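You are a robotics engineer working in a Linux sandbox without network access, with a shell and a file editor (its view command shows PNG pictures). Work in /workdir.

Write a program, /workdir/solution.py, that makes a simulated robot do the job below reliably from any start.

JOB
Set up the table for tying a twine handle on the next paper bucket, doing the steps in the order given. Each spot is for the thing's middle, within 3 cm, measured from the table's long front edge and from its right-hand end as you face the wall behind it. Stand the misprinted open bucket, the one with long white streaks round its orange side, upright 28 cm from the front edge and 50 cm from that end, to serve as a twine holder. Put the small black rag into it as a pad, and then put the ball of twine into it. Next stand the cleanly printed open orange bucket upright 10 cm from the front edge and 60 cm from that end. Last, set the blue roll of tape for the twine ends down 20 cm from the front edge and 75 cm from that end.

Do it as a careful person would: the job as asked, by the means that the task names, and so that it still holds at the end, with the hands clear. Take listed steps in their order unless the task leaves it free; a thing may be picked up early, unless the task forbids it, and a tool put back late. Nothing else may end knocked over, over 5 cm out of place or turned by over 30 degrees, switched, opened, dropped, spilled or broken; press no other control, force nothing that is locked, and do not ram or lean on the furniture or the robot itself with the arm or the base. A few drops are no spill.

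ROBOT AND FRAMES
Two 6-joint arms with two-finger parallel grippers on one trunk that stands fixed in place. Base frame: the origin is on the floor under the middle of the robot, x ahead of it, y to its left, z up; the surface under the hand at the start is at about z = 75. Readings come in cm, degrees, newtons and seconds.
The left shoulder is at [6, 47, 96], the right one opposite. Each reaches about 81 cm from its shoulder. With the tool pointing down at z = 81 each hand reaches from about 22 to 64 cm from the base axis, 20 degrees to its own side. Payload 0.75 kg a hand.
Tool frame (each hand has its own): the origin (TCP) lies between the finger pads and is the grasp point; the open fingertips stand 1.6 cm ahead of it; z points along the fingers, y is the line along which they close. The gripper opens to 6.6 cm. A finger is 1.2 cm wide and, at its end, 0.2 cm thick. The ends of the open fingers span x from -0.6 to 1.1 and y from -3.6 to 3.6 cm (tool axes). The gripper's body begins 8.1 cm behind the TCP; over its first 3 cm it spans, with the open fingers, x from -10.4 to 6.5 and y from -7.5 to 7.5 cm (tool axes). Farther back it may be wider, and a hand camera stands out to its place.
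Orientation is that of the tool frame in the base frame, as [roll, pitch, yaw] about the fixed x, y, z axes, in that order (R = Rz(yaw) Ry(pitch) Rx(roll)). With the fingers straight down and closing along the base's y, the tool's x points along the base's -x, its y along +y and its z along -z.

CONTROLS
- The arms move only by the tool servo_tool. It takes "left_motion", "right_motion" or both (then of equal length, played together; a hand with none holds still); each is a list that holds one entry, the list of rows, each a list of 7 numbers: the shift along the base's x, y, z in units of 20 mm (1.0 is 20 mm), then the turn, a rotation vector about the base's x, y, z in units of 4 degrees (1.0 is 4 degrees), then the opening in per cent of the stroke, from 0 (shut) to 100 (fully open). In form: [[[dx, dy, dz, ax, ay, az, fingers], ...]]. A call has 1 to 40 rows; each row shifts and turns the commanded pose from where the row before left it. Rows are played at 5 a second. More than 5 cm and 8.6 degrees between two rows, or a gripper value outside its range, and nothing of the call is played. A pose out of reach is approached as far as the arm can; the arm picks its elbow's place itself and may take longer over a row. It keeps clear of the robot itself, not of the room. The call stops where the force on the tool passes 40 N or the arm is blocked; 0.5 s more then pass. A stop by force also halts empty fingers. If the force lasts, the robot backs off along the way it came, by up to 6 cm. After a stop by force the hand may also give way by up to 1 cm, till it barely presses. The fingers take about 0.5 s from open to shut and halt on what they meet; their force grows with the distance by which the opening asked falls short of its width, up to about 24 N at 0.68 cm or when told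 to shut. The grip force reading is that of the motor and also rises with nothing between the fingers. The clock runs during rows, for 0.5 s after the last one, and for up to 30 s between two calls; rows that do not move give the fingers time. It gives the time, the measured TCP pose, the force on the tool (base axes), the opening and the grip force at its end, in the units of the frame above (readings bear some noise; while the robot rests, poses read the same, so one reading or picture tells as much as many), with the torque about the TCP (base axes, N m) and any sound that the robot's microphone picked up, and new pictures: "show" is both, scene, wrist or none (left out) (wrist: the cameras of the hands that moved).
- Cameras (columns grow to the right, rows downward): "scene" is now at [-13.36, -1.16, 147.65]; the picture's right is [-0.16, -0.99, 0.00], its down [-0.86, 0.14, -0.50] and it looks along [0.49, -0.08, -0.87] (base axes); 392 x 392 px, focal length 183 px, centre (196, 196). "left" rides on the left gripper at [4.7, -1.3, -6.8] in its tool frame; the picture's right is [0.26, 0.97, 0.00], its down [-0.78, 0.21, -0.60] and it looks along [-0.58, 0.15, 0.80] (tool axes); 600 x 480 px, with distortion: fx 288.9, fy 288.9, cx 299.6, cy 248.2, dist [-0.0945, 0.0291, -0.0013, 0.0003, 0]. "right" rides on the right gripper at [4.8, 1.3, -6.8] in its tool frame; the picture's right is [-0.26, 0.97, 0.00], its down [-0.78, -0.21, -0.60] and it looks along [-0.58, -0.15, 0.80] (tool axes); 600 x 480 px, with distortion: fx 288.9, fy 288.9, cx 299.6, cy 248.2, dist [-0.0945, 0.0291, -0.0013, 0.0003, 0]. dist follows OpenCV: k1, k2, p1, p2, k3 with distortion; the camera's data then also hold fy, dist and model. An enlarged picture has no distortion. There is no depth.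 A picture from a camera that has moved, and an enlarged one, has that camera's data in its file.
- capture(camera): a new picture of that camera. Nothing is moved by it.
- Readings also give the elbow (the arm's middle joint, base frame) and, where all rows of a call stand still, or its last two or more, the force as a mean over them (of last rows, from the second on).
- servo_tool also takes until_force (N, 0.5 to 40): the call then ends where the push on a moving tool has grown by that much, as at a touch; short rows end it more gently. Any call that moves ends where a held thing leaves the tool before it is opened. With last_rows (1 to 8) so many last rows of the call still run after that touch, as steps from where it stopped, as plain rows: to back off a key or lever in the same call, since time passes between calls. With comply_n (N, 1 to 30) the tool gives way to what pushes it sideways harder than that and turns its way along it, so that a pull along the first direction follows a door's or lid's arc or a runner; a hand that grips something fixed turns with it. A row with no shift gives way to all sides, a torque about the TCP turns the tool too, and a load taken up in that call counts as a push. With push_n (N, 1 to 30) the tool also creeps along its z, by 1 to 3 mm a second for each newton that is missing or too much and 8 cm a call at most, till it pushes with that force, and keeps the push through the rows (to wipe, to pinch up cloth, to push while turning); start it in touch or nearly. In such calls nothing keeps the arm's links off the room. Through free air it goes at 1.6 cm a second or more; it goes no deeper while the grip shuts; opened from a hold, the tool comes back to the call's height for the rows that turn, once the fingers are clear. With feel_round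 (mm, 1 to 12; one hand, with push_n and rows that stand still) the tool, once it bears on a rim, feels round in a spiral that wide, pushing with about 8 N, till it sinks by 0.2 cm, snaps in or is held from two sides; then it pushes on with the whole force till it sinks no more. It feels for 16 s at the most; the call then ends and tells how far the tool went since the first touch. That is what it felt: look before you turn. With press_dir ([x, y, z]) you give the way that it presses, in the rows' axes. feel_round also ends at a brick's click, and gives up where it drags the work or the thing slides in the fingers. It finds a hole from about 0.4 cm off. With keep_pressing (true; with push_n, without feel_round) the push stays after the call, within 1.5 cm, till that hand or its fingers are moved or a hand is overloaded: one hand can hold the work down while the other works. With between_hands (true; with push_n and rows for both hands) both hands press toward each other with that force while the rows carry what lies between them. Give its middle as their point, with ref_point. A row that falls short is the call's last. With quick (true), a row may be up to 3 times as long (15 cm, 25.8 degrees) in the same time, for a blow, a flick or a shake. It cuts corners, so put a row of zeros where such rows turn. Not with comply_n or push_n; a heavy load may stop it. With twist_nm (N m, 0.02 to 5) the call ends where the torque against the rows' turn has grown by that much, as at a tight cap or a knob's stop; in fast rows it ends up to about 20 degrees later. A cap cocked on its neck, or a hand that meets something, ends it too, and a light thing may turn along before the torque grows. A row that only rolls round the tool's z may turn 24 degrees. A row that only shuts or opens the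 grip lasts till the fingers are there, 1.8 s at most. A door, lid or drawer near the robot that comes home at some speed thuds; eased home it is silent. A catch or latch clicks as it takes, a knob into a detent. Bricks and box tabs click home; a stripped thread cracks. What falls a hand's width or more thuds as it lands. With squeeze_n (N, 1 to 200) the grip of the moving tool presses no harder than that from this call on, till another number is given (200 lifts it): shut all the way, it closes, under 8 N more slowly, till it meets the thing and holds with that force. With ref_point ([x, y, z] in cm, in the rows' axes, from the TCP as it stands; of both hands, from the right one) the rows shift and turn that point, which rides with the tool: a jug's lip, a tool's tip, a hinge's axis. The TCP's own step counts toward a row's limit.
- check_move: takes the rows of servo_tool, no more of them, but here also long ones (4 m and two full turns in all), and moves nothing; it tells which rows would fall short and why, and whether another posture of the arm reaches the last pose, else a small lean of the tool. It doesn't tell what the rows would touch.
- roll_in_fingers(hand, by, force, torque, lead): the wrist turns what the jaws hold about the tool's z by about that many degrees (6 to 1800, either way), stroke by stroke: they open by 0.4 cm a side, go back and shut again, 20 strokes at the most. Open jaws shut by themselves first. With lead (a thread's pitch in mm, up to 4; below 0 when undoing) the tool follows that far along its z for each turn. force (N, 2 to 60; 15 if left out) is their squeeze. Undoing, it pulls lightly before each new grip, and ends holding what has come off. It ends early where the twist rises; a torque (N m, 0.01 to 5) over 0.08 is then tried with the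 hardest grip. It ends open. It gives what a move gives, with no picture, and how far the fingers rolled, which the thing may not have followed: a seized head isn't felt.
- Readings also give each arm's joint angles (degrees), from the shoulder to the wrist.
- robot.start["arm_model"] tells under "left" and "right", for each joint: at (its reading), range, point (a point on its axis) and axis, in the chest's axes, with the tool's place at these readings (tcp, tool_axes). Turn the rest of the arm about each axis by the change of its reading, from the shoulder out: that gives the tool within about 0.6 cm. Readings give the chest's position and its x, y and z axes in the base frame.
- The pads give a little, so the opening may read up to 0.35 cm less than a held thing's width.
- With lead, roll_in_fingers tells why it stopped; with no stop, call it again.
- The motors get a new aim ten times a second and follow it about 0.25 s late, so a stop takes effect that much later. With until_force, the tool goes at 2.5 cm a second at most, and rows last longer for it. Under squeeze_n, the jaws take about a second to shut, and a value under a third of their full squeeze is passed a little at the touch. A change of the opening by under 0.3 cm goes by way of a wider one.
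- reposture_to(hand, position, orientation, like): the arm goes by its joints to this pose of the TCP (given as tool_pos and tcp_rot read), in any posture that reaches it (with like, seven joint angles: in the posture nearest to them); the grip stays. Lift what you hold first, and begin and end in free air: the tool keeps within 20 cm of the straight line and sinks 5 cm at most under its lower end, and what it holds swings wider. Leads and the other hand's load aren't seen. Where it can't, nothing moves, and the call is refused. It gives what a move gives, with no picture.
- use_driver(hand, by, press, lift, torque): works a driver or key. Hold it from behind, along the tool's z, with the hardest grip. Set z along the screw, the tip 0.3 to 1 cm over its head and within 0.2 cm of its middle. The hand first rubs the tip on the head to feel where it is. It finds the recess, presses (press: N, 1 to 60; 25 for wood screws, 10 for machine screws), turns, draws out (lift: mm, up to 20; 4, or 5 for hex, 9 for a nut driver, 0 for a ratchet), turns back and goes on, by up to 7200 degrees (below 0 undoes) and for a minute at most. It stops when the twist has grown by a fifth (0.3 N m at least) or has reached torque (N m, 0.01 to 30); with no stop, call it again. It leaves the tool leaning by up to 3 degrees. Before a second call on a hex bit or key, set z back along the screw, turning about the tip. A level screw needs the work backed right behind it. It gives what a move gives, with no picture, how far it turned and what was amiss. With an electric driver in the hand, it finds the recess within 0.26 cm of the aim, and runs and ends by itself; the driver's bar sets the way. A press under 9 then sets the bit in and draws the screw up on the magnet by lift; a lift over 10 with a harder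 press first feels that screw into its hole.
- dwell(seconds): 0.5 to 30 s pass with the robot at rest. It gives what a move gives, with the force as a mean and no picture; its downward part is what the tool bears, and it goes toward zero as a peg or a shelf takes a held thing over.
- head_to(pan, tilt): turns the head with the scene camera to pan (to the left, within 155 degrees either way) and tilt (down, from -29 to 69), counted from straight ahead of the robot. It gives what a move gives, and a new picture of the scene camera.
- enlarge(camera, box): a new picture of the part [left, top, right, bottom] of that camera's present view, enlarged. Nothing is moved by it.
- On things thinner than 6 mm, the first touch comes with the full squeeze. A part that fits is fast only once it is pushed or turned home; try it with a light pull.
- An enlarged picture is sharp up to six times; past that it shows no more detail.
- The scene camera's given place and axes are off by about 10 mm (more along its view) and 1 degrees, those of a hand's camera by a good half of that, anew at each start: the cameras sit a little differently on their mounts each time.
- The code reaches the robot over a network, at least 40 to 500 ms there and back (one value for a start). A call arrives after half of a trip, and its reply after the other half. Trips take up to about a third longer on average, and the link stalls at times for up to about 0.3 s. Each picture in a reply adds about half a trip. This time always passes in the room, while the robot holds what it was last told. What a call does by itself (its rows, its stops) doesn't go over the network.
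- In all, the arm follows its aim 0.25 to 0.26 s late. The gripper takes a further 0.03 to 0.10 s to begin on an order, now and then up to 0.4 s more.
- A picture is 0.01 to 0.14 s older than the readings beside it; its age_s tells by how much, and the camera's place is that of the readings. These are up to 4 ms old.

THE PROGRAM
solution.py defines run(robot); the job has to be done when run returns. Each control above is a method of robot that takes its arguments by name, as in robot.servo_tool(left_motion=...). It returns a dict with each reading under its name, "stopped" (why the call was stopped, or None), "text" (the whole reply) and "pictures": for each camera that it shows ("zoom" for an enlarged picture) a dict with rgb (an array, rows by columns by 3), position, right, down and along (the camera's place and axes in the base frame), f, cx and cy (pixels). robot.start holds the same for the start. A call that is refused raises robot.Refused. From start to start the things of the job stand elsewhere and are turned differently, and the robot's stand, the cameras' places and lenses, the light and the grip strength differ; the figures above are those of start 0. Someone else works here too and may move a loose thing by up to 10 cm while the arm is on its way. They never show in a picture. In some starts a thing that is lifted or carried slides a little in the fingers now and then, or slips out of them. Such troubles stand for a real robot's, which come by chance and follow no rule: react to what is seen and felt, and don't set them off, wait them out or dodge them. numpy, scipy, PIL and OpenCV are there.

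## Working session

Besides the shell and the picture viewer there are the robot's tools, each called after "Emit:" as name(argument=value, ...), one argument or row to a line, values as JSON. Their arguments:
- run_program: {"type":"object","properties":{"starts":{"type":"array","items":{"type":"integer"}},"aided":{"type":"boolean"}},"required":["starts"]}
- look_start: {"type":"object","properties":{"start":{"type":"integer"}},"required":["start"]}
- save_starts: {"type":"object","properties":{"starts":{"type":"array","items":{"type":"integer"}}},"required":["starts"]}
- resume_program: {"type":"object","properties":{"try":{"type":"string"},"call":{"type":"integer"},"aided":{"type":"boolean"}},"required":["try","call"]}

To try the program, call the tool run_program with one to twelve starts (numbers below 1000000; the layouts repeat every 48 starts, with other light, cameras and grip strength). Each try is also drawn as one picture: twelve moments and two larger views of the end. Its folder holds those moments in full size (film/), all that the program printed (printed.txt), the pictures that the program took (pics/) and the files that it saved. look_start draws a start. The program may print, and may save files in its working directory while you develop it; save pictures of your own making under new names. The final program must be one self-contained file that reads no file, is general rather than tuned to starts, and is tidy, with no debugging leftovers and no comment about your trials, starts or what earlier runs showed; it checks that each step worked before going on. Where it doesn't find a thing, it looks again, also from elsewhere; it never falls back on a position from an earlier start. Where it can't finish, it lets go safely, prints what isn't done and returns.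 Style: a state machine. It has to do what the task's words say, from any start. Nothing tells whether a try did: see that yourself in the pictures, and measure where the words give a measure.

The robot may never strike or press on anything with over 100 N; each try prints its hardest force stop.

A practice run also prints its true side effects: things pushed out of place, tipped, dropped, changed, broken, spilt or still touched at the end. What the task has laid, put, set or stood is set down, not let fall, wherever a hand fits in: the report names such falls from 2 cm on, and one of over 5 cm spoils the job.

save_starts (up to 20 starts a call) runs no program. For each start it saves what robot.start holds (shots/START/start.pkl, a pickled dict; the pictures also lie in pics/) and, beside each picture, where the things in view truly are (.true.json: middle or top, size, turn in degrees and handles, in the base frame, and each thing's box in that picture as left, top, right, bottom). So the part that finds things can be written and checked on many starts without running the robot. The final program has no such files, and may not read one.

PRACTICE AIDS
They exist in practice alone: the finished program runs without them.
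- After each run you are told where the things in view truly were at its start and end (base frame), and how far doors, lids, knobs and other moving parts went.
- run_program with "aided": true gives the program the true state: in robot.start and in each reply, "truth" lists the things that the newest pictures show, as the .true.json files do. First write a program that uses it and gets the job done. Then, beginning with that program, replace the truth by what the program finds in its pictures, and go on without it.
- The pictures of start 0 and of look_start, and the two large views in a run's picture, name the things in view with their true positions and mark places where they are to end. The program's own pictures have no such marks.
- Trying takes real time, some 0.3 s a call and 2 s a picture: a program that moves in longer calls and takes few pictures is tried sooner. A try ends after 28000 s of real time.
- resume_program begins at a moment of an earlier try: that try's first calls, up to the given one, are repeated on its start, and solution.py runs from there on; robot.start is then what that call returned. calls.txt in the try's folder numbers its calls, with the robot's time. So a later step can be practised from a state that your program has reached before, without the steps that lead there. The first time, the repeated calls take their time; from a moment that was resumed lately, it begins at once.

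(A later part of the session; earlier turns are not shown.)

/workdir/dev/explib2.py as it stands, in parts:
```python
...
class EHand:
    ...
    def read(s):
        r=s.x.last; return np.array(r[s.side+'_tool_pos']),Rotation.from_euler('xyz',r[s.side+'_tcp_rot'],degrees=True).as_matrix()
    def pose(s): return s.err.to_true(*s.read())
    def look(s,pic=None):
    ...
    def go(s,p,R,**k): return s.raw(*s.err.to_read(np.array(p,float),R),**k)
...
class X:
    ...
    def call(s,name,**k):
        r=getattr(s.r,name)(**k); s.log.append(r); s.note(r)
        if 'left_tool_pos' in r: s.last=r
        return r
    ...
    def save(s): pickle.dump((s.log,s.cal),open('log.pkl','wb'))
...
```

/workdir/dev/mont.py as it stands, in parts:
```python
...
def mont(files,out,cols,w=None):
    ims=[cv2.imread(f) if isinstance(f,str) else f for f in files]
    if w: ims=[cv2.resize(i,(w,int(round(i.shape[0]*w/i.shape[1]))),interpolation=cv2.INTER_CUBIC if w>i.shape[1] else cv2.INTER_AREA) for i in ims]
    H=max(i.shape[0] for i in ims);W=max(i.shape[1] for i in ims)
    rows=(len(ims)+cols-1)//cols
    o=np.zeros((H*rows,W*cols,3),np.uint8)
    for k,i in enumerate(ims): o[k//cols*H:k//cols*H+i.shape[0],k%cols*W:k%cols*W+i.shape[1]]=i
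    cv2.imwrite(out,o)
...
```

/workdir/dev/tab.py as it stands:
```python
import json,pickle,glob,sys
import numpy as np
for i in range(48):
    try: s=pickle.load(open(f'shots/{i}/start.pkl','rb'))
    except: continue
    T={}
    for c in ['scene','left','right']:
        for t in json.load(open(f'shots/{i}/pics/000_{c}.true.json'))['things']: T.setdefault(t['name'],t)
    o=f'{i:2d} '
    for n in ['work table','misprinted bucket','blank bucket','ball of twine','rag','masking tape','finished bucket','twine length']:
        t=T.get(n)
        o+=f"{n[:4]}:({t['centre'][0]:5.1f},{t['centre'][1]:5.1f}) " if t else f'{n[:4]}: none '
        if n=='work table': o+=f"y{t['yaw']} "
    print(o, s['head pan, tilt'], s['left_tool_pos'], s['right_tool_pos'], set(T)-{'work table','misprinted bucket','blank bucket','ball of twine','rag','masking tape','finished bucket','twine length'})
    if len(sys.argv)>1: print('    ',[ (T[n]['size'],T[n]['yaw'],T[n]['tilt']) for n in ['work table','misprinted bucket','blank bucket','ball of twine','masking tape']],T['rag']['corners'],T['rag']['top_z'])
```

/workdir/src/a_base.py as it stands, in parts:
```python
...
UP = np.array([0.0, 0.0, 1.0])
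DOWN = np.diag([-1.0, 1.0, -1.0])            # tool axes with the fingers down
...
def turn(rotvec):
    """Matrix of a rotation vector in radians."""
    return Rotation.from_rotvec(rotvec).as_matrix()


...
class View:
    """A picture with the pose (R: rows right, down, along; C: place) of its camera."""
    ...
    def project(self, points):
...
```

```bash
cd /workdir; cat src/b_arm.py; cat dev/explib2.py; cat dev/common.py; cat dev/mont.py; python3 dev/tab.py
```

```text
# ---------------------------------------------------------------- arms

SHOULDER = {"left": np.array([6.0, 47.0, 96.0]), "right": np.array([6.0, -47.0, 96.0])}
UPPER_ARM, FOREARM, HAND_LENGTH = 30.6, 30.0, 20.0
FULL_OPENING = 6.6


def arm_points(side, p, R):
    """Elbow and wrist of an arm whose tool has that pose (arrays of poses work too)."""
    wrist = p - HAND_LENGTH * R[..., 2]
    span = wrist - SHOULDER[side]
    length = np.minimum(norm(span), UPPER_ARM + FOREARM - 0.01)[..., None]
    along = unit(span)
    above = unit(UP - along * along[..., 2:])
    foot = (length ** 2 + UPPER_ARM ** 2 - FOREARM ** 2) / (2 * length)
    return SHOULDER[side] + along * foot + above * np.sqrt(np.maximum(UPPER_ARM ** 2 - foot ** 2, 0)), wrist


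def jacobian(side, p, R):
    """Shift and turn of the tool for a turn of each joint."""
    elbow, wrist = arm_points(side, p, R)
    hinge, forearm = unit(np.cross(UP, wrist - SHOULDER[side])), unit(wrist - elbow)
    joints = ((SHOULDER[side], UP), (SHOULDER[side], hinge), (elbow, hinge), (wrist, forearm),
              (wrist, unit(np.cross(forearm, R[:, 2]))), (wrist, R[:, 2]))
    return np.array([np.r_[np.cross(axis, p - point), axis] for point, axis in joints]).T


class PoseError:
    """How the true pose of a tool differs from its reading.

    A Gaussian process: offsets of the joints, plus a part that changes with the posture.
    """
    JOINTS = np.radians([1.5, 1.0, 1.0, 2.5, 2.5, 3.0]) ** 2
    COMMON = np.array([0.5, 0.5, 0.2, 0.005, 0.005, 0.005]) ** 2
    LOCAL = np.array([0.25, 0.25, 0.2, 0.012, 0.012, 0.012]) ** 2
    NOISE = np.array([0.06, 0.06, 0.05, 0.003, 0.003, 0.003]) ** 2

    def __init__(self, side):
        self.side = side
        self.poses, self.errors, self.noise, self.weights = [], [], [], None

    def describe(self, p, R):
        return np.r_[p, 12 * R.ravel()], jacobian(self.side, p, R)

    def kernel(self, a, b):
        near = np.exp(-norm(a[0] - b[0]) / 20)
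        return (a[1] * self.JOINTS) @ b[1].T + np.diag(self.COMMON + self.LOCAL * near)

    def add(self, read, true, doubt):
        self.poses = self.poses[-24:] + [self.describe(*read)]
        self.errors = self.errors[-24:] + [np.r_[true[0] - read[0], rotvec(true[1] @ read[1].T)]]
        self.noise = [n * 1.5 for n in self.noise[-24:]] + [self.NOISE * doubt]
        gram = np.block([[self.kernel(a, b) for b in self.poses] for a in self.poses])
        noise = np.minimum(np.concatenate(self.noise), np.tile(25 * self.NOISE, len(self.noise)))
        self.weights = np.linalg.solve(gram + np.diag(noise), np.concatenate(self.errors))

    def at(self, p, R):
        if self.weights is None:
            return np.zeros(6)
        here = self.describe(p, R)
        return np.hstack([self.kernel(here, b) for b in self.poses]) @ self.weights

    def to_true(self, p, R):
        e = self.at(p, R)
        return p + e[:3], turn(e[3:]) @ R

    def to_read(self, p, R):
        read = p, R
        for _ in range(2):
            e = self.at(*read)
            read = p - e[:3], turn(-e[3:]) @ R
        return read


import pickle
class EHand:
    def __init__(s,x,side):
        s.x=x;s.side=side;s.err=PoseError(side);s.cmd=s.read();s.grip=100
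        k=1 if side=='left' else -1
        s.mount=(Rotation.from_matrix([[0.256*k,0.967,0],[-0.7755,0.205*k,-0.597],[-0.577,0.153*k,0.802]]).as_matrix(),np.array([4.75,-1.25*k,-6.77]))
    def read(s):
        r=s.x.last; return np.array(r[s.side+'_tool_pos']),Rotation.from_euler('xyz',r[s.side+'_tcp_rot'],degrees=True).as_matrix()
    def pose(s): return s.err.to_true(*s.read())
    def look(s,pic=None):
        if pic is None: pic=s.x.call('capture',camera=s.side)['pictures'][s.side]
        v=View(pic); p,R=s.pose(); v.R=s.mount[0]@R.T; v.C=p+R@s.mount[1]
        r=fit_cloth(v,s.err.weights is None)
        if r is None: print('  no cloth'); return v
        R2=v.R.T@s.mount[0]; p2=v.C-R2@s.mount[1]
        d=wrap(r[0]-s.x.phase+(p-p2)[:2]*0,CHECK); d=wrap(d+(p2-p)[:2],CHECK)-(p2-p)[:2]
        v.C=v.C+np.r_[d,0]; p2=p2+np.r_[d,0]
        print('  look',s.side,'innov',(p2-p).round(2),np.degrees(rotvec(R2@R.T)).round(1),'err',(p2-s.read()[0]).round(2),np.degrees(rotvec(R2@s.read()[1].T)).round(1),'area',round(r[1]))
        s.err.add(s.read(),(p2,R2),max(1,800/r[1])); s.x.cal.append((s.side,s.read(),(p2,R2),r[1],len(s.x.log)-1))
        return v
    def raw(s,p,R,speed=2.5,hold=1,grip=None,**k):
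        p0,R0=s.cmd
        if grip is not None: s.grip=grip
        w=np.degrees(rotvec(R@R0.T)); n=int(max(1,np.ceil(norm(p-p0)/speed),np.ceil(norm(w)/7)))
        rows=[[*map(float,(p-p0)/n/2),*map(float,w/n/4),s.grip]]*n+[[0]*6+[s.grip]]*hold
        for i in range(0,len(rows),40): r=s.x.call('servo_tool',**{s.side+'_motion':[rows[i:i+40]]},**k)
        s.cmd=(p,R); pm,Rm=s.read(); h=s.side
        print(len(s.x.log)-1,h,'true',s.pose()[0].round(2),'lag',(pm-p).round(2),np.degrees(rotvec(Rm@R.T)).round(1),'F',r[h+'_force'],'w',r[h+'_gripper_width'],r[h+'_grasp_force'],r['stopped'],'t',r['time_s'],[l for l in r['text'].split('\n') if not l.startswith(('left_','right_','time','chest','head','left joints','right joints'))])
        if r['stopped']: s.cmd=(pm,Rm)
        return r
    def go(s,p,R,**k): return s.raw(*s.err.to_read(np.array(p,float),R),**k)
    def by(s,d,**k): return s.raw(s.cmd[0]+d,s.cmd[1],**k)
    def settle(s,p,R,tol=.12,n=4):
        for i in range(n):
            pt,Rt=s.pose()
            if norm(pt-p)<tol: break
            s.raw(s.cmd[0]+p-pt,s.cmd[1])
    def fingers(s,g,**k): return s.by(np.zeros(3),grip=g,hold=3,**k)
class X:
    def __init__(s,robot):
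        s.r=robot; s.last=robot.start; s.log=[robot.start]; s.truth={}; s.note(robot.start); s.cal=[]
        c=s.truth['work table']['centre']; s.corner=np.array([c[0]-36.05,c[1]-119.6])
        s.phase=-(s.corner+[.76,.78])
        s.L=EHand(s,'left');s.R=EHand(s,'right')
        for h in(s.L,s.R):
            pic=robot.start['pictures'][h.side]; m=fit_mount(pic,h.mount); print(m and m[1]); h.mount=m or h.mount; h.look(pic)
    def note(s,r):
        for k in r.get('truth') or []: s.truth[k['name']]=k
    def call(s,name,**k):
        r=getattr(s.r,name)(**k); s.log.append(r); s.note(r)
        if 'left_tool_pos' in r: s.last=r
        return r
    def show(s,n):
        t=s.truth[n]; print('   ',n,{k:v for k,v in t.items() if k in('centre','tilt','yaw','foot_top_z','top_z','corners')})
    def save(s): pickle.dump((s.log,s.cal),open('log.pkl','wb'))
def tilted(h,p,tilt,yaw):
    d=unit((np.array(p)-SHOULDER[h])*[1,1,0])
    return turn(np.radians(tilt)*np.array([d[1],-d[0],0]))@turn(np.radians(yaw)*UP)@DOWN
import json,pickle,glob,sys,os
import numpy as np, cv2
from scipy.spatial.transform import Rotation as Rot
sys.path.insert(0,'/workdir/dev')
from mont import mont
def loadpic(path):
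    p=json.load(open(path[:-4]+'.json')); p['rgb']=cv2.imread(path)[:,:,::-1].copy()
    for k in ['position','right','down','along','dist']:
        if k in p: p[k]=np.array(p[k],float)
    return p
def proj(p,X,R=None,C=None):
    if R is None: R=np.array([p['right'],p['down'],p['along']])
    if C is None: C=p['position']
    c=(np.asarray(X,float)-C)@R.T
    x=c[...,0]/c[...,2];y=c[...,1]/c[...,2]
    if 'dist' in p:
        k1,k2,p1,p2,k3=p['dist']; r2=x*x+y*y; s=1+k1*r2+k2*r2*r2+k3*r2**3
        x,y=x*s+2*p1*x*y+p2*(r2+2*x*x), y*s+p1*(r2+2*y*y)+2*p2*x*y
    return np.stack([p['cx']+p['f']*x,p['cy']+p.get('fy',p['f'])*y],-1)
def ortho(p,z,x0,x1,y0,y1,s,R=None,C=None):
    xs=np.arange(x1,x0,-1/s);ys=np.arange(y1,y0,-1/s)
    X,Y=np.meshgrid(xs,ys,indexing='ij')
    uv=proj(p,np.stack([X,Y,np.full_like(X,z)],-1),R,C).astype(np.float32)
    return cv2.remap(p['rgb'],uv[...,0],uv[...,1],cv2.INTER_LINEAR)
def circ(c,r,z,n=60):
    a=np.linspace(0,2*np.pi,n,endpoint=False); return np.stack([c[0]+r*np.cos(a),c[1]+r*np.sin(a),np.full(n,z)],-1)
def truth0(i):
    T={}
    for c in ['scene','left','right']:
        for t in json.load(open(f'/workdir/shots/{i}/pics/000_{c}.true.json'))['things']: T.setdefault(t['name'],t)
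    return T
def drawtruth(p,T,k=1,R=None,C=None):
    im=cv2.resize(p['rgb'][:,:,::-1].copy(),None,fx=k,fy=k,interpolation=cv2.INTER_CUBIC)
    def pts(X,col):
        for u in proj(p,X,R,C):
            if np.all(np.abs(u)<5000): cv2.circle(im,(int((u[0]+.5)*k),int((u[1]+.5)*k)),1,col,-1)
    for n in ['misprinted bucket','blank bucket']:
        if n in T: pts(circ(T[n]['centre'],8.7,T[n]['foot_top_z'][1]),(0,255,0))
    if 'masking tape' in T: pts(circ(T['masking tape']['centre'],5.6,T['masking tape']['foot_top_z'][1]),(0,255,0))
    if 'ball of twine' in T: pts(circ(T['ball of twine']['centre'],3.7,T['ball of twine']['centre'][2],24),(0,255,0));pts(circ(T['ball of twine']['centre'],1,T['ball of twine']['foot_top_z'][1],12),(0,0,255))
    if 'work table' in T:
        c=T['work table']['centre'];x0=c[0]-36.05;y0=c[1]-119.6
        pts(np.array([[x0,y0+t,75] for t in np.arange(0,100,2)]+[[x0+t,y0,75] for t in np.arange(0,72,2)]+[[x0+72.1,y0+t,75] for t in np.arange(0,100,2)]),(0,255,255))
    return im
import sys,cv2,numpy as np
def mont(files,out,cols,w=None):
    ims=[cv2.imread(f) if isinstance(f,str) else f for f in files]
    if w: ims=[cv2.resize(i,(w,int(round(i.shape[0]*w/i.shape[1]))),interpolation=cv2.INTER_CUBIC if w>i.shape[1] else cv2.INTER_AREA) for i in ims]
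    H=max(i.shape[0] for i in ims);W=max(i.shape[1] for i in ims)
    rows=(len(ims)+cols-1)//cols
    o=np.zeros((H*rows,W*cols,3),np.uint8)
    for k,i in enumerate(ims): o[k//cols*H:k//cols*H+i.shape[0],k%cols*W:k%cols*W+i.shape[1]]=i
    cv2.imwrite(out,o)
if __name__=='__main__':
    mont(sys.argv[4:],sys.argv[1],int(sys.argv[2]),int(sys.argv[3]) or None)
 0 work:( 56.4, 66.4) y-90.0 misp:( 29.0, -2.0) blan:( 28.5, 18.1) ball:( 53.9, 12.7) rag:( 60.3,-28.0) mask:( 54.7, 31.6) fini:( 37.0, 52.9) twin:( 35.1,-16.6)  [-9.0, 60.0] [35.21, 22.65, 108.04] [28.31, -6.11, 107.88] set()
 1 work:( 56.4, 66.4) y-90.0 misp:( 29.0, -2.0) blan:( 31.5, 18.2) ball:( 53.7, 12.3) rag:( 60.3,-28.0) mask:( 55.4, 29.9) fini: none twin:( 35.1,-16.6)  [-9.2, 48.2] [31.02, 17.2, 108.04] [28.29, -6.24, 107.93] set()
 2 work:( 56.4, 71.4) y-90.0 misp:( 30.7,  1.2) blan:( 32.6, 23.8) ball:( 51.1, 17.9) rag:( 60.3,-23.0) mask:( 53.0, 35.3) fini:( 37.0, 57.9) twin: none  [-3.2, 60.7] [38.62, 32.42, 107.99] [28.99, -1.8, 107.8] set()
 3 work:( 61.4, 61.4) y-90.0 misp:( 34.0, -7.0) blan:( 33.3, 13.3) ball:( 58.2,  8.9) rag:( 65.3,-33.0) mask:( 54.5, 23.8) fini:( 42.0, 47.9) twin:( 40.1,-21.6)  [-12.6, 44.2] [31.24, 16.59, 108.01] [27.11, -10.24, 108.0] set()
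 4 work:( 56.4, 61.4) y-90.0 misp:( 29.0, -7.0) blan:( 34.4, 13.3) ball:( 51.3,  8.1) rag:( 60.3,-33.0) mask:( 55.4, 24.9) fini:( 37.0, 47.9) twin:( 35.1,-21.6)  [-13.8, 57.0] [31.59, 16.05, 108.0] [25.99, -12.76, 108.0] set()
 5 work:( 56.4, 71.4) y-90.0 misp:( 29.0,  3.0) blan:( 31.8, 24.7) ball:( 50.3, 20.3) rag:( 60.3,-23.0) mask:( 51.2, 33.9) fini:( 37.0, 57.9) twin:( 35.1,-11.6)  [-8.0, 58.7] [31.31, 27.78, 112.57] [28.99, -1.44, 107.76] set()
 6 work:( 61.4, 61.4) y-90.0 misp:( 34.0, -7.0) blan:( 33.8, 13.4) ball:( 58.5,  9.4) rag:( 65.3,-33.0) mask:( 57.3, 26.0) fini: none twin:( 40.1,-21.6)  [-13.3, 44.9] [26.33, 12.09, 107.96] [27.09, -10.36, 107.94] set()
 7 work:( 56.4, 61.4) y-90.0 misp:( 29.0, -7.0) blan:( 28.8, 12.0) ball:( 48.9,  7.2) rag:( 60.3,-33.0) mask:( 53.3, 25.5) fini: none twin:( 35.1,-21.6)  [-11.8, 58.8] [26.67, 11.53, 110.03] [26.07, -12.66, 108.03] set()
 8 work:( 61.4, 61.4) y-90.0 misp:( 35.8, -6.8) blan:( 37.1, 14.9) ball:( 57.7, 10.0) rag:( 65.3,-33.0) mask:( 59.7, 23.4) fini: none twin:( 40.1,-21.6)  [-11.6, 54.7] [26.95, 10.68, 107.89] [26.86, -11.01, 107.95] set()
 9 work:( 56.4, 66.4) y-90.0 misp:( 29.0, -2.0) blan:( 31.6, 18.2) ball:( 52.0, 12.1) rag:( 60.3,-28.0) mask:( 54.9, 27.8) fini:( 37.0, 52.9) twin: none  [-9.0, 55.4] [33.95, 24.59, 110.45] [28.56, -5.07, 110.02] set()
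10 work:( 56.4, 66.4) y-90.0 misp:( 29.0, -2.0) blan:( 31.6, 18.2) ball:( 50.2, 13.0) rag:( 60.3,-28.0) mask:( 53.8, 25.5) fini:( 37.0, 52.9) twin: none  [-8.7, 50.3] [34.98, 23.01, 108.05] [27.13, -10.25, 110.76] set()
11 work:( 56.4, 66.4) y-90.0 misp:( 29.0, -2.0) blan:( 29.6, 20.0) ball:( 52.2, 15.1) rag:( 60.3,-28.0) mask:( 52.9, 30.3) fini: none twin:( 35.1,-16.6)  [-10.2, 62.6] [30.47, 18.13, 111.22] [28.62, -4.57, 107.91] set()
12 work:( 61.4, 71.4) y-90.0 misp:( 34.9,  3.4) blan:( 35.3, 25.2) ball:( 57.0, 20.4) rag:( 65.3,-23.0) mask:( 58.3, 34.2) fini:( 42.0, 57.9) twin:( 38.2,-19.3)  [-1.4, 49.0] [31.86, 27.19, 113.1] [28.12, -7.18, 110.89] set()
13 work:( 56.4, 66.4) y-90.0 misp:( 29.0, -2.0) blan:( 29.4, 18.7) ball:( 53.8, 15.2) rag:( 60.3,-28.0) mask:( 57.6, 29.8) fini:( 37.0, 52.9) twin:( 35.1,-16.6)  [-11.5, 57.5] [34.93, 23.07, 108.0] [28.04, -7.2, 107.82] set()
14 work:( 56.4, 66.4) y-90.0 misp:( 29.0, -2.0) blan:( 32.9, 18.2) ball:( 50.4, 13.6) rag:( 60.3,-28.0) mask:( 54.0, 28.4) fini: none twin:( 35.1,-16.6)  [-8.3, 53.0] [30.98, 17.22, 107.96] [27.52, -9.17, 107.88] set()
15 work:( 56.4, 66.4) y-90.0 misp:( 29.0, -2.0) blan:( 32.4, 17.1) ball:( 51.0, 14.7) rag:( 60.3,-28.0) mask:( 51.3, 29.2) fini:( 37.0, 52.9) twin: none  [-11.9, 58.3] [33.31, 25.37, 108.09] [28.44, -5.76, 107.83] set()
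16 work:( 61.4, 61.4) y-90.0 misp:( 38.3, -6.5) blan:( 40.0, 14.0) ball:( 58.5,  9.4) rag:( 65.3,-33.0) mask:( 63.0, 26.2) fini:( 42.0, 47.9) twin:( 40.1,-21.6)  [-15.4, 49.1] [26.41, 11.99, 107.99] [26.67, -11.48, 111.52] set()
17 work:( 56.4, 66.4) y-90.0 misp:( 29.0, -2.0) blan:( 31.6, 18.2) ball:( 49.5, 12.2) rag:( 60.3,-28.0) mask:( 53.1, 27.2) fini: none twin:( 35.1,-16.6)  [-9.9, 50.3] [30.28, 18.47, 110.24] [27.7, -8.56, 107.94] set()
18 work:( 56.4, 66.4) y-90.0 misp:( 29.0, -2.0) blan:( 31.6, 18.2) ball:( 52.2, 14.7) rag:( 60.3,-28.0) mask:( 54.7, 30.0) fini:( 37.0, 52.9) twin:( 35.1,-16.6)  [-9.7, 61.1] [35.07, 22.79, 108.03] [27.29, -9.78, 107.99] set()
19 work:( 61.4, 61.4) y-90.0 misp:( 34.0, -7.0) blan:( 35.5, 15.0) ball:( 54.9,  9.6) rag:( 65.3,-33.0) mask:( 56.7, 23.9) fini:( 42.0, 47.9) twin:( 40.1,-21.6)  [-13.2, 57.5] [31.36, 16.5, 107.98] [26.48, -11.74, 107.98] set()
20 work:( 56.4, 66.4) y-90.0 misp:( 30.9, -2.6) blan:( 29.2, 18.4) ball:( 50.8, 13.6) rag:( 60.3,-28.0) mask:( 52.2, 31.3) fini: none twin:( 35.1,-16.6)  [-10.8, 50.1] [30.59, 17.91, 112.89] [28.13, -7.12, 107.85] set()
21 work:( 56.4, 71.4) y-90.0 misp:( 29.0,  3.0) blan:( 30.6, 24.3) ball:( 48.8, 18.4) rag:( 60.3,-23.0) mask:( 50.4, 33.1) fini: none twin:( 35.1,-11.6)  [-5.0, 52.6] [27.97, 21.73, 114.16] [28.58, -4.79, 107.88] set()
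22 work:( 56.4, 66.4) y-90.0 misp:( 29.0, -2.0) blan:( 28.9, 19.9) ball:( 53.0, 14.0) rag:( 60.3,-28.0) mask:( 56.8, 29.8) fini:( 37.0, 52.9) twin:( 35.1,-16.6)  [-6.4, 60.4] [29.9, 19.09, 112.7] [27.48, -9.26, 112.11] set()
23 work:( 56.4, 71.4) y-90.0 misp:( 33.6,  3.0) blan:( 29.1, 23.4) ball:( 49.8, 18.3) rag:( 60.3,-23.0) mask:( 45.9, 31.1) fini:( 37.0, 57.9) twin:( 35.1,-11.6)  [-6.5, 56.8] [33.65, 24.88, 108.08] [28.62, -4.6, 110.4] set()
24 work:( 56.4, 71.4) y-90.0 misp:( 30.9,  2.6) blan:( 33.0, 22.9) ball:( 49.6, 17.2) rag:( 60.3,-23.0) mask:( 52.7, 30.2) fini:( 37.0, 57.9) twin:( 35.1,-11.6)  [-4.4, 46.0] [32.18, 26.76, 110.14] [28.79, -3.68, 107.78] set()
25 work:( 61.4, 71.4) y-90.0 misp:( 34.0,  3.0) blan:( 34.8, 23.2) ball:( 57.0, 19.0) rag:( 65.3,-23.0) mask:( 60.7, 32.3) fini: none twin:( 40.1,-11.6)  [-5.9, 44.7] [29.76, 19.32, 111.52] [28.61, -4.79, 107.81] set()
26 work:( 56.4, 71.4) y-90.0 misp:( 29.0,  3.0) blan:( 31.6, 23.2) ball:( 50.0, 17.2) rag:( 60.3,-23.0) mask:( 53.9, 32.5) fini:( 37.0, 57.9) twin:( 35.1,-11.6)  [-4.0, 55.5] [33.12, 25.61, 111.51] [28.97, -1.64, 107.88] set()
27 work:( 61.4, 61.4) y-90.0 misp:( 37.9, -8.9) blan:( 37.2, 13.7) ball:( 57.0,  9.0) rag:( 65.3,-33.0) mask:( 57.5, 28.2) fini: none twin:( 40.1,-21.6)  [-12.0, 55.1] [31.08, 17.02, 112.81] [31.75, -15.79, 108.08] set()
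28 work:( 56.4, 71.4) y-90.0 misp:( 29.0,  3.0) blan:( 31.6, 25.7) ball:( 49.9, 19.7) rag:( 60.3,-23.0) mask:( 53.4, 38.2) fini: none twin:( 35.1,-11.6)  [-3.3, 44.0] [29.32, 19.9, 112.62] [28.93, -1.8, 107.79] set()
29 work:( 56.4, 66.4) y-90.0 misp:( 29.5, -3.6) blan:( 34.3, 17.7) ball:( 52.3, 13.3) rag:( 60.3,-28.0) mask:( 55.5, 32.5) fini: none twin:( 35.1,-16.6)  [-9.5, 51.6] [26.03, 12.8, 107.93] [27.82, -8.22, 107.89] set()
30 work:( 56.4, 71.4) y-90.0 misp:( 29.0,  3.0) blan:( 33.5, 22.1) ball:( 53.3, 19.8) rag:( 60.3,-23.0) mask:( 54.7, 32.6) fini:( 37.0, 57.9) twin:( 35.1,-11.6)  [-9.6, 62.1] [32.68, 26.16, 108.11] [28.56, -4.83, 107.89] set()
31 work:( 56.4, 61.4) y-90.0 misp:( 29.0, -7.0) blan:( 31.6, 13.2) ball:( 50.3,  7.4) rag:( 60.3,-33.0) mask:( 53.3, 25.0) fini: none twin:( 35.1,-21.6)  [-12.3, 55.6] [26.39, 12.12, 108.04] [27.71, -8.64, 107.89] set()
```

View /workdir/start0/pics/000_scene.png

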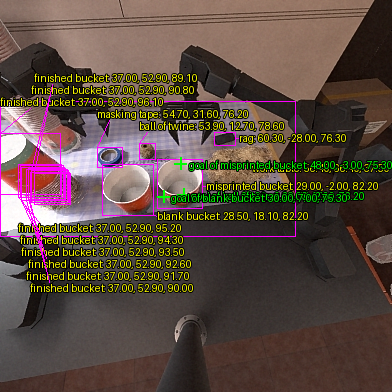

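```bash
cd /workdir; cat dev/e4.py; ls runs/006_start0 runs/006_start0/pics runs/006_start0/film; cat shots/0/pics/000_scene.true.json | head -c 4000; python3 dev/mont.py dev/m1.png 2 600 shots/0/pics/000_left.png shots/0/pics/000_right.png runs/006_start0/film/$(ls runs/006_start0/film | head -1)
```

```text
def run(robot):
    x=X(robot); L=x.L; B='ball of twine'
    b=np.array(x.truth[B]['centre'])
    R=tilted('left',b,5,-30)
    L.go(b+[-4,3,20],tilted('left',b,15,-30)); L.look()
    top=b+[0,0,3.6]
    L.fingers(60); w=x.last['left_gripper_width']
    def tcp(tip,R): return tip-R@np.array([.2,-w/2-.35,1.58])
    p=tcp(top+[0,0,4],R); L.go(p,R); L.look()
    for d in (2,.7,-.3,-1,-1.6,-2.1):
        p=tcp(top+[0,0,d],R); L.by(p-L.pose()[0],speed=.7); L.look(); x.show(B)
    L.by(R[:,1]*-(w/2-1.0),grip=0,speed=.5,hold=3,show='wrist'); x.show(B)
    z=L.cmd[0].copy()
    L.by([0,0,5],speed=.7,hold=10,show='both'); x.show(B)
    L.raw(z,L.cmd[1],speed=.7,show='wrist'); x.show(B)
    L.fingers(55); L.by([0,0,7],show='wrist'); x.show(B)
    x.save()
runs/006_start0:
calls.txt
film
film.png
log.pkl
pics
printed.txt
solution.py

runs/006_start0/film:
00_0s.png
01_6s.png
02_12s.png
03_24s.png
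04_30s.png
05_37s.png
06_43s.png
07_48s.png
08_54s.png
09_68s.png
10_74s.png
11_74s.png

runs/006_start0/pics:
000_left.json
000_left.png
000_right.json
000_right.png
000_scene.json
000_scene.png
002_left.json
002_left.png
006_left.json
006_left.png
011_left.json
011_left.png
012_left.json
012_left.png
014_left.json
014_left.png
016_left.json
016_left.png
020_left.json
020_left.png
022_left.json
022_left.png
024_left.json
024_left.png
025_left.json
025_left.png
028_left.json
028_left.png
032_left.json
032_left.png
035_left.json
035_left.png
037_left.json
037_left.png
038_left.json
038_left.png
041_left.json
041_left.png
045_left.json
045_left.png
047_left.json
047_left.png
048_left.json
048_left.png
050_left.json
050_left.png
052_left.json
052_left.png
{"time_s": 0.0, "things": [{"name": "misprinted bucket", "centre": [29.0, -2.0, 82.2], "size": [17.4, 17.4, 14.4], "yaw": -90.0, "tilt": 0, "foot_top_z": [75.0, 89.4], "box": [157, 159, 202, 208]}, {"name": "work table", "centre": [56.4, 66.4, 37.5], "size": [239.2, 72.1, 75.0], "yaw": -90.0, "tilt": 0, "foot_top_z": [0.0, 75.0], "box": [0, 101, 295, 236]}, {"name": "rag", "centre": [60.3, -28.0, 76.3], "corners": [[63.9, -32.2, 75.7], [61.4, -22.8, 76.5], [56.2, -23.6, 75.9], [58.8, -33.8, 75.9]], "top_z": 77.7, "own_corners": [[58.6, -23.7, 76.4], [61.0, -33.3, 76.4], [60.5, -32.7, 75.3], [58.1, -23.0, 75.3]], "lies_open": 0.33, "box": [214, 132, 235, 145]}, {"name": "ball of twine", "centre": [53.9, 12.7, 78.6], "size": [7.4, 7.4, 7.2], "yaw": 126.0, "tilt": 0, "foot_top_z": [75.0, 82.2], "box": [139, 143, 155, 159]}, {"name": "blank bucket", "centre": [28.5, 18.1, 82.2], "size": [17.4, 17.4, 14.4], "yaw": 7.0, "tilt": 0, "foot_top_z": [75.0, 89.4], "box": [102, 164, 153, 215]}, {"name": "masking tape", "centre": [54.7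, 31.6, 76.2], "size": [11.2, 11.2, 2.5], "yaw": 104.0, "tilt": 0, "foot_top_z": [75.0, 77.5], "box": [97, 147, 122, 167]}, {"name": "finished bucket", "centre": [37.0, 52.9, 96.1], "size": [17.4, 17.4, 14.4], "yaw": 60.0, "tilt": 180, "foot_top_z": [88.9, 103.2], "box": [0, 133, 60, 194]}, {"name": "finished bucket", "centre": [37.0, 52.9, 95.2], "size": [17.4, 17.4, 14.4], "yaw": 50.0, "tilt": 180, "foot_top_z": [88.0, 102.4], "box": [18, 164, 61, 197]}, {"name": "finished bucket", "centre": [37.0, 52.9, 94.3], "size": [17.4, 17.4, 14.4], "yaw": 70.0, "tilt": 180, "foot_top_z": [87.1, 101.5], "box": [20, 165, 63, 197]}, {"name": "finished bucket", "centre": [37.0, 52.9, 93.5], "size": [17.4, 17.4, 14.4], "yaw": 40.0, "tilt": 180, "foot_top_z": [86.3, 100.6], "box": [21, 167, 64, 200]}, {"name": "finished bucket", "centre": [37.0, 52.9, 92.6], "size": [17.4, 17.4, 14.4], "yaw": 80.0, "tilt": 180, "foot_top_z": [85.4, 99.8], "box": [28, 168, 65, 199]}, {"name": "finished bucket", "centre": [37.0, 52.9, 91.7], "size": [17.4, 17.4, 14.4], "yaw": 60.0, "tilt": 180, "foot_top_z": [84.5, 98.9], "box": [26, 169, 67, 200]}, {"name": "finished bucket", "centre": [37.0, 52.9, 90.8], "size": [17.4, 17.4, 14.4], "yaw": 30.0, "tilt": 180, "foot_top_z": [83.7, 98.0], "box": [31, 170, 68, 202]}, {"name": "twine length", "centre": [35.1, -16.6, 75.1], "corners": [[39.9, -11.5, 75.1], [36.7, -9.8, 75.1], [33.1, -28.0, 75.1], [33.1, -28.0, 75.1]], "top_z": 75.1}, {"name": "finished bucket", "centre": [37.0, 52.9, 90.0], "size": [17.4, 17.4, 14.4], "yaw": 70.0, "tilt": 180, "foot_top_z": [82.8, 97.2], "box": [30, 172, 69, 202]}, {"name": "finished bucket", "centre": [37.0, 52.9, 89.1], "size": [17.4, 17.4, 14.4], "yaw": 50.0, "tilt": 180, "foot_top_z": [81.9, 96.3], "box": [34, 173, 70, 204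]}]}
```

View /workdir/dev/m1.png

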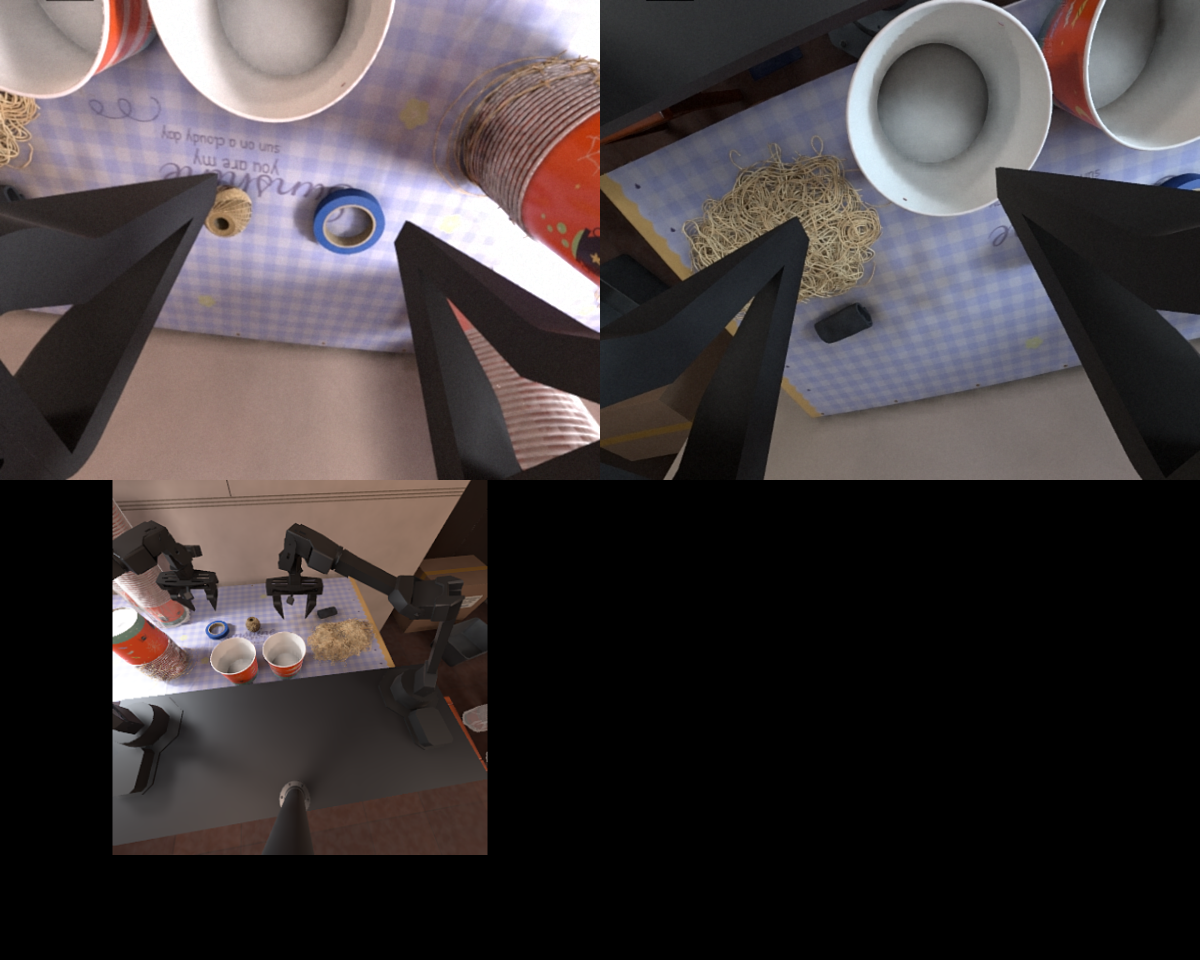

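```bash
cd /workdir; cat > dev/e5.py <<'EOF'
def run(robot):
    x=X(robot); L=x.L; Rh=x.R
    Rh.go([35,-35,108],DOWN)
    x.call('head_to',pan=15,tilt=30)
    p=np.array([36,14,118.])
    for yaw,tilt in((0,0),(-90,0),(-90,35),(0,35),(60,0)):
        R=turn(np.radians([0,-tilt,0]))@turn(np.radians(yaw)*UP)@DOWN
        L.go(p,R,hold=3); L.look()
        v=View(x.call('capture',camera='scene')['pictures']['scene'])
        u=v.project(p-R[:,2]*10)
        x.call('enlarge',camera='scene',box=[int(u[0]-60),int(u[1]-60),int(u[0]+60),int(u[1]+60)])
        x.log[-1]['pose']=L.pose()
    x.save()
EOF
cat src/a_base.py src/b_arm.py dev/explib2.py dev/e5.py > solution.py
```

```text
(no output)
```

Emit:
run_program(
  starts=[0],
  aided=true,
)

```text
start 0: the program ran to its end; ended at 28 s after 22 calls; force stops 0; side effects: none; picture: runs/007_start0/film.png
truly, at the start (base frame, cm): misprinted bucket middle [29.0, -2.0, 82.2], turned -90.0 degrees; work table middle [56.4, 66.4, 37.5], turned -90.0 degrees; rag middle [60.3, -28.0, 76.3], its own corners [[58.6, -23.7, 76.4], [61.0, -33.3, 76.4], [60.5, -32.7, 75.3], [58.1, -23.0, 75.3]], 33% lying open; ball of twine middle [53.9, 12.7, 78.6], turned 126.0 degrees; blank bucket middle [28.5, 18.1, 82.2], turned 7.0 degrees; masking tape middle [54.7, 31.6, 76.2], turned 104.0 degrees; finished bucket middle [37.0, 52.9, 96.1], turned 60.0 degrees; finished bucket middle [37.0, 52.9, 95.2], turned 50.0 degrees; finished bucket middle [37.0, 52.9, 94.3], turned 70.0 degrees; finished bucket middle [37.0, 52.9, 93.5], turned 40.0 degrees; finished bucket middle [37.0, 52.9, 92.6], turned 80.0 degrees; finished bucket middle [37.0, 52.9, 91.7], turned 60.0 degrees; finished bucket middle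 [37.0, 52.9, 90.8], turned 30.0 degrees; twine length middle [35.1, -16.6, 75.1]; finished bucket middle [37.0, 52.9, 90.0], turned 70.0 degrees; finished bucket middle [37.0, 52.9, 89.1], turned 50.0 degrees
truly, at the end (base frame, cm): misprinted bucket middle [29.0, -2.0, 82.2], turned -90.0 degrees; work table middle [56.4, 66.4, 37.5], turned -90.0 degrees; rag middle [60.3, -28.0, 76.3], its own corners [[58.6, -23.7, 76.4], [61.0, -33.3, 76.4], [60.5, -32.7, 75.3], [58.1, -23.0, 75.3]], 33% lying open; ball of twine middle [53.9, 12.7, 78.6], turned 126.0 degrees; blank bucket middle [28.5, 18.1, 82.2], turned 7.0 degrees; masking tape middle [54.7, 31.6, 76.2], turned 104.0 degrees; twine length middle [35.6, -33.6, 76.9]; twine length middle [35.8, -34.1, 76.9]; twine length middle [35.9, -32.1, 76.8]; twine length middle [37.6, -40.1, 77.1]; twine length middle [35.8, -31.6, 76.7]; twine length middle [36.0, -27.5, 77.4]; twine length middle [35.9, -32.4, 76.5]; twine length middle [35.5, -32.8, 76.4]; twine length middle [39.8, -34.6, 76.6]; twine length middle [36.5, -34.1, 76.2]
[ 4.86095783 -1.46414881 -7.13405795]
  look left innov [-0.02 -0.7  -0.07] [ 0.  -3.3 -6.3] err [-0.02 -0.7  -0.07] [ 0.  -3.3 -6.3] area 1984
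[ 4.62252792  1.28115056 -6.74368587]
  look right innov [-0.23 -0.11  0.15] [ 2.2  4.2 -3.9] err [-0.23 -0.11  0.15] [ 2.2  4.2 -3.9] area 2132
1 right true [ 35.07 -34.89 108.05] lag [0.05 0.11 0.02] [0.5 1.1 0.1] F [13.7, 5.9, 7.5] w 6.59 0.1 None t 5.3 []
3 left true [ 36.05  15.38 116.8 ] lag [-0.03  1.3  -1.2 ] [-0.3 -1.  -0.7] F [-16.4, 18.0, -18.1] w 6.59 0.2 None t 8.9 ['left hand out of reach, approached as far as the arm can: row 6 (row 6: joint 5 at its end (1 is at the shoulder); short by 2.0 cm and 1.0 degrees)']
  look left innov [ 0.15 -0.04 -0.11] [-0.  -0.1 -0.1] err [-0.1  -0.97 -0.16] [-0.6 -3.  -5.4] area 2338
7 left true [ 35.82  15.24 116.55] lag [-0.25  1.17 -1.43] [-1.   1.1 -0.4] F [-2.6, 2.8, -1.5] w 6.59 0.1 None t 14.0 []
  look left innov [ 0.06  0.04 -0.04] [-0.3 -0.7 -0.2] err [-0.09 -0.92 -0.18] [-1.  -3.5 -5.3] area 2338
11 left true [ 36.04  14.84 115.4 ] lag [ 0.01  0.85 -2.56] [ 1.   2.4 -1.3] F [11.0, -15.5, 10.7] w 6.59 0.0 None t 17.5 []
  look left innov [-0.04 -0.01  0.07] [ 0.4 -0.1 -0. ] err [-0.24 -1.02  0.45] [ 2.1 -3.2 -6.5] area 2830
15 left true [ 35.95  14.77 115.48] lag [-0.05  0.81 -2.5 ] [ 1.6  0.1 -0.9] F [8.6, -13.9, 7.0] w 6.59 0.0 None t 22.7 []
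  look left innov [-0.08 -0.07  0.03] [0.3 0.2 0.1] err [-0.33 -1.14  0.48] [ 2.4 -2.7 -6.4] area 2587
19 left true [ 35.68  15.24 116.51] lag [-0.4   1.16 -1.5 ] [ 1.  -0.9 -0.9] F [-16.6, 16.5, -18.6] w 6.59 0.1 None t 27.2 []
  look left innov [ 0.02  0.03 -0.01] [-0.3  0.1 -0. ] err [-0.12 -0.93 -0.14] [-1.  -2.8 -5.5] area 1303
```

```bash
cd /workdir; cat > dev/t9.py <<'EOF'
import sys,pickle
sys.path.insert(0,'/workdir/dev'); exec(open('/workdir/src/a_base.py').read())
from mont import mont
import itertools
log,cal=pickle.load(open('/workdir/runs/007_start0/log.pkl','rb'))
boxes=eval(sys.argv[1]) if len(sys.argv)>1 else []
ims=[]
for r in log:
    if 'pose' in r:
        v=View(r['pictures']['zoom']); p,R=r['pose']
        im=(255*(v.rgb[:,:,::-1]/255.)**.6).astype(np.uint8); k=1.5
        im=cv2.resize(im,None,fx=k,fy=k,interpolation=cv2.INTER_CUBIC)
        tips=v.project(np.array([[.28,3.3,1.58],[.28,-3.3,1.58]])@R.T+p)
        for t in tips: cv2.circle(im,tuple(int(a*k) for a in t),3,(0,0,255),-1)
        for b in boxes:
            c=np.array(list(itertools.product(*b))); u=v.project(c@R.T+p)*k
            for i in range(8):
                for j in range(i):
                    if bin(i^j).count('1')==1: cv2.line(im,tuple(u[i].astype(int)),tuple(u[j].astype(int)),(0,255,0),1)
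        ims.append(im)
mont(ims,'/workdir/dev/m1.png',3)
EOF
python3 dev/t9.py
```

```text
(no output)
```

View /workdir/dev/m1.png

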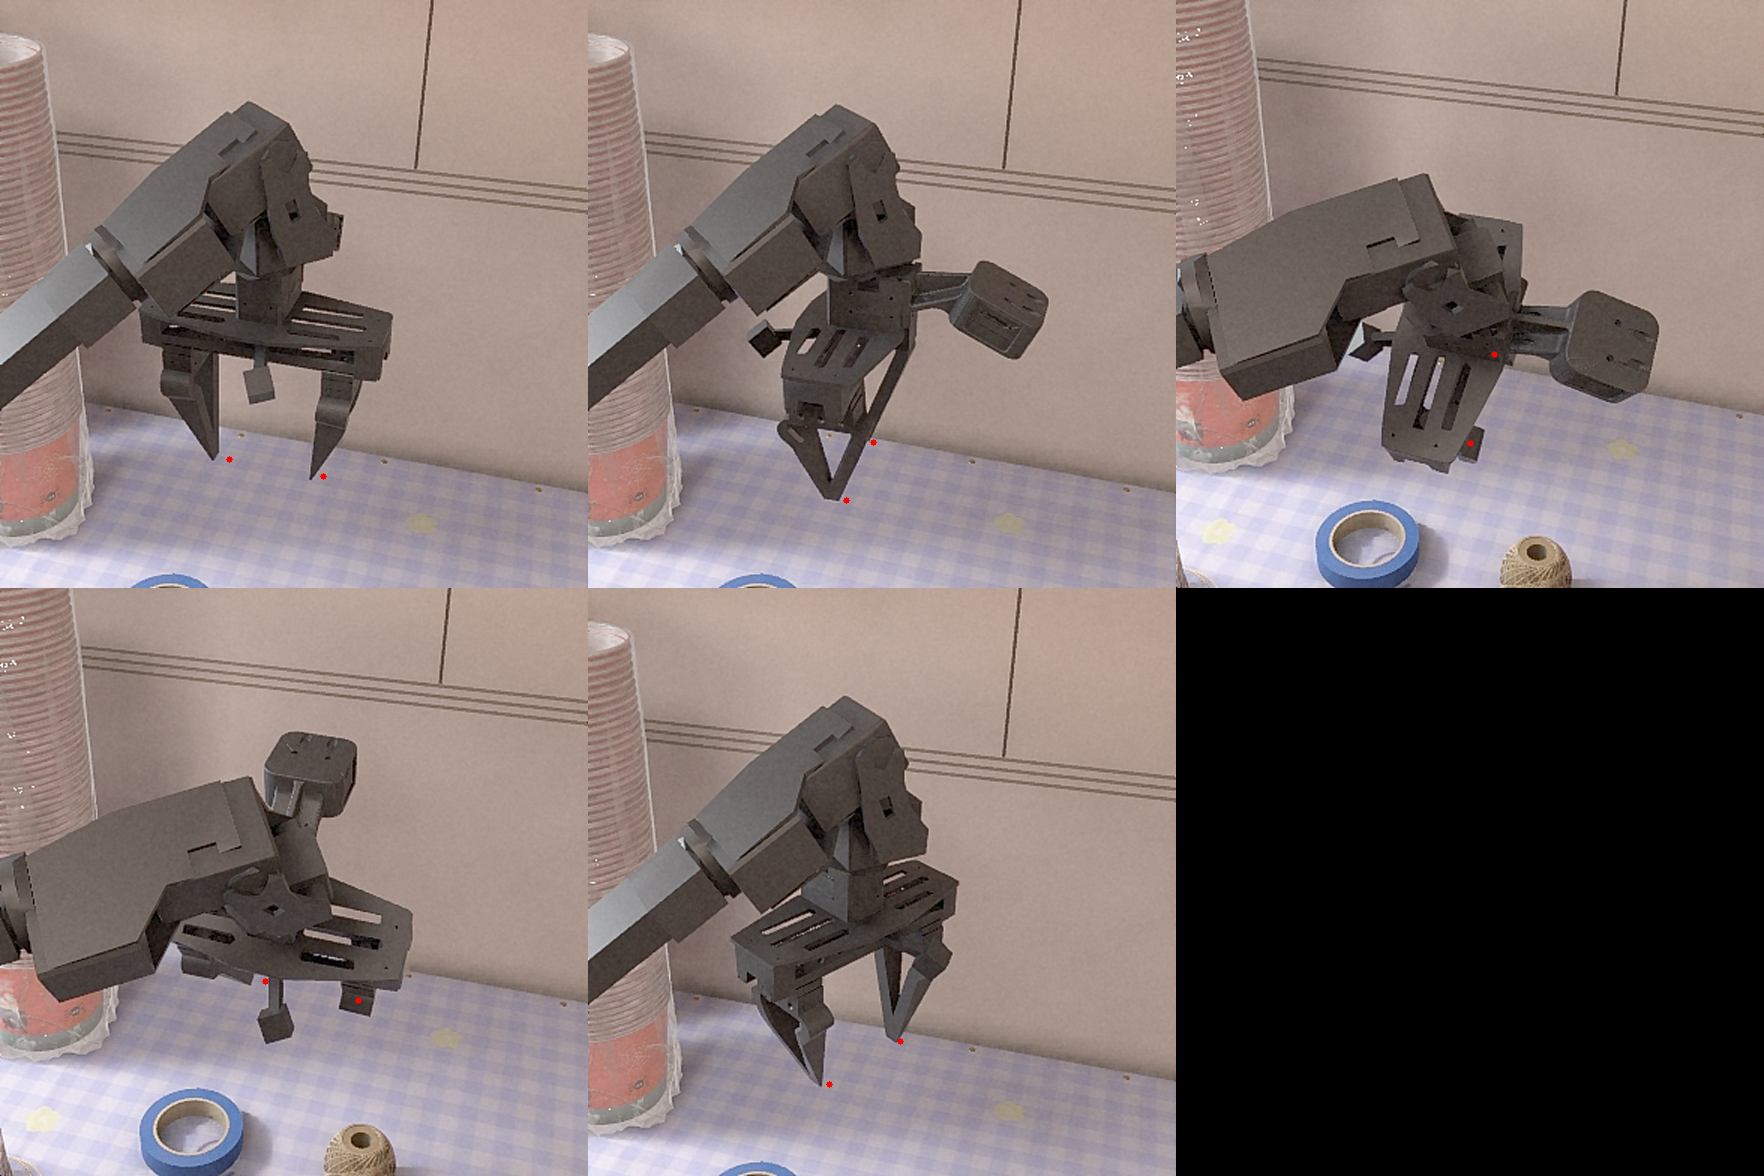

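```bash
cd /workdir; sed -i 's/p,R=r\[.pose.\]$/p,R=r["pose"]; v.centre=v.centre+[-8.5,0.5]/' dev/t9.py; python3 dev/t9.py "[[(-2.6,2.6),(-7.5,7.5),(-10.5,-8.1)],[(-10.4,-5.5),(-2.1,2.1),(-13.5,-9.4)],[(4.2,6.5),(-2.5,-.3),(-8.6,-6.3)],[(-2.3,2.2),(3.9,6.1),(-4.5,-4.4)],[(-2.3,2.2),(-3.9,-6.1),(-4.5,-4.4)]]"
```

```text
(no output)
```

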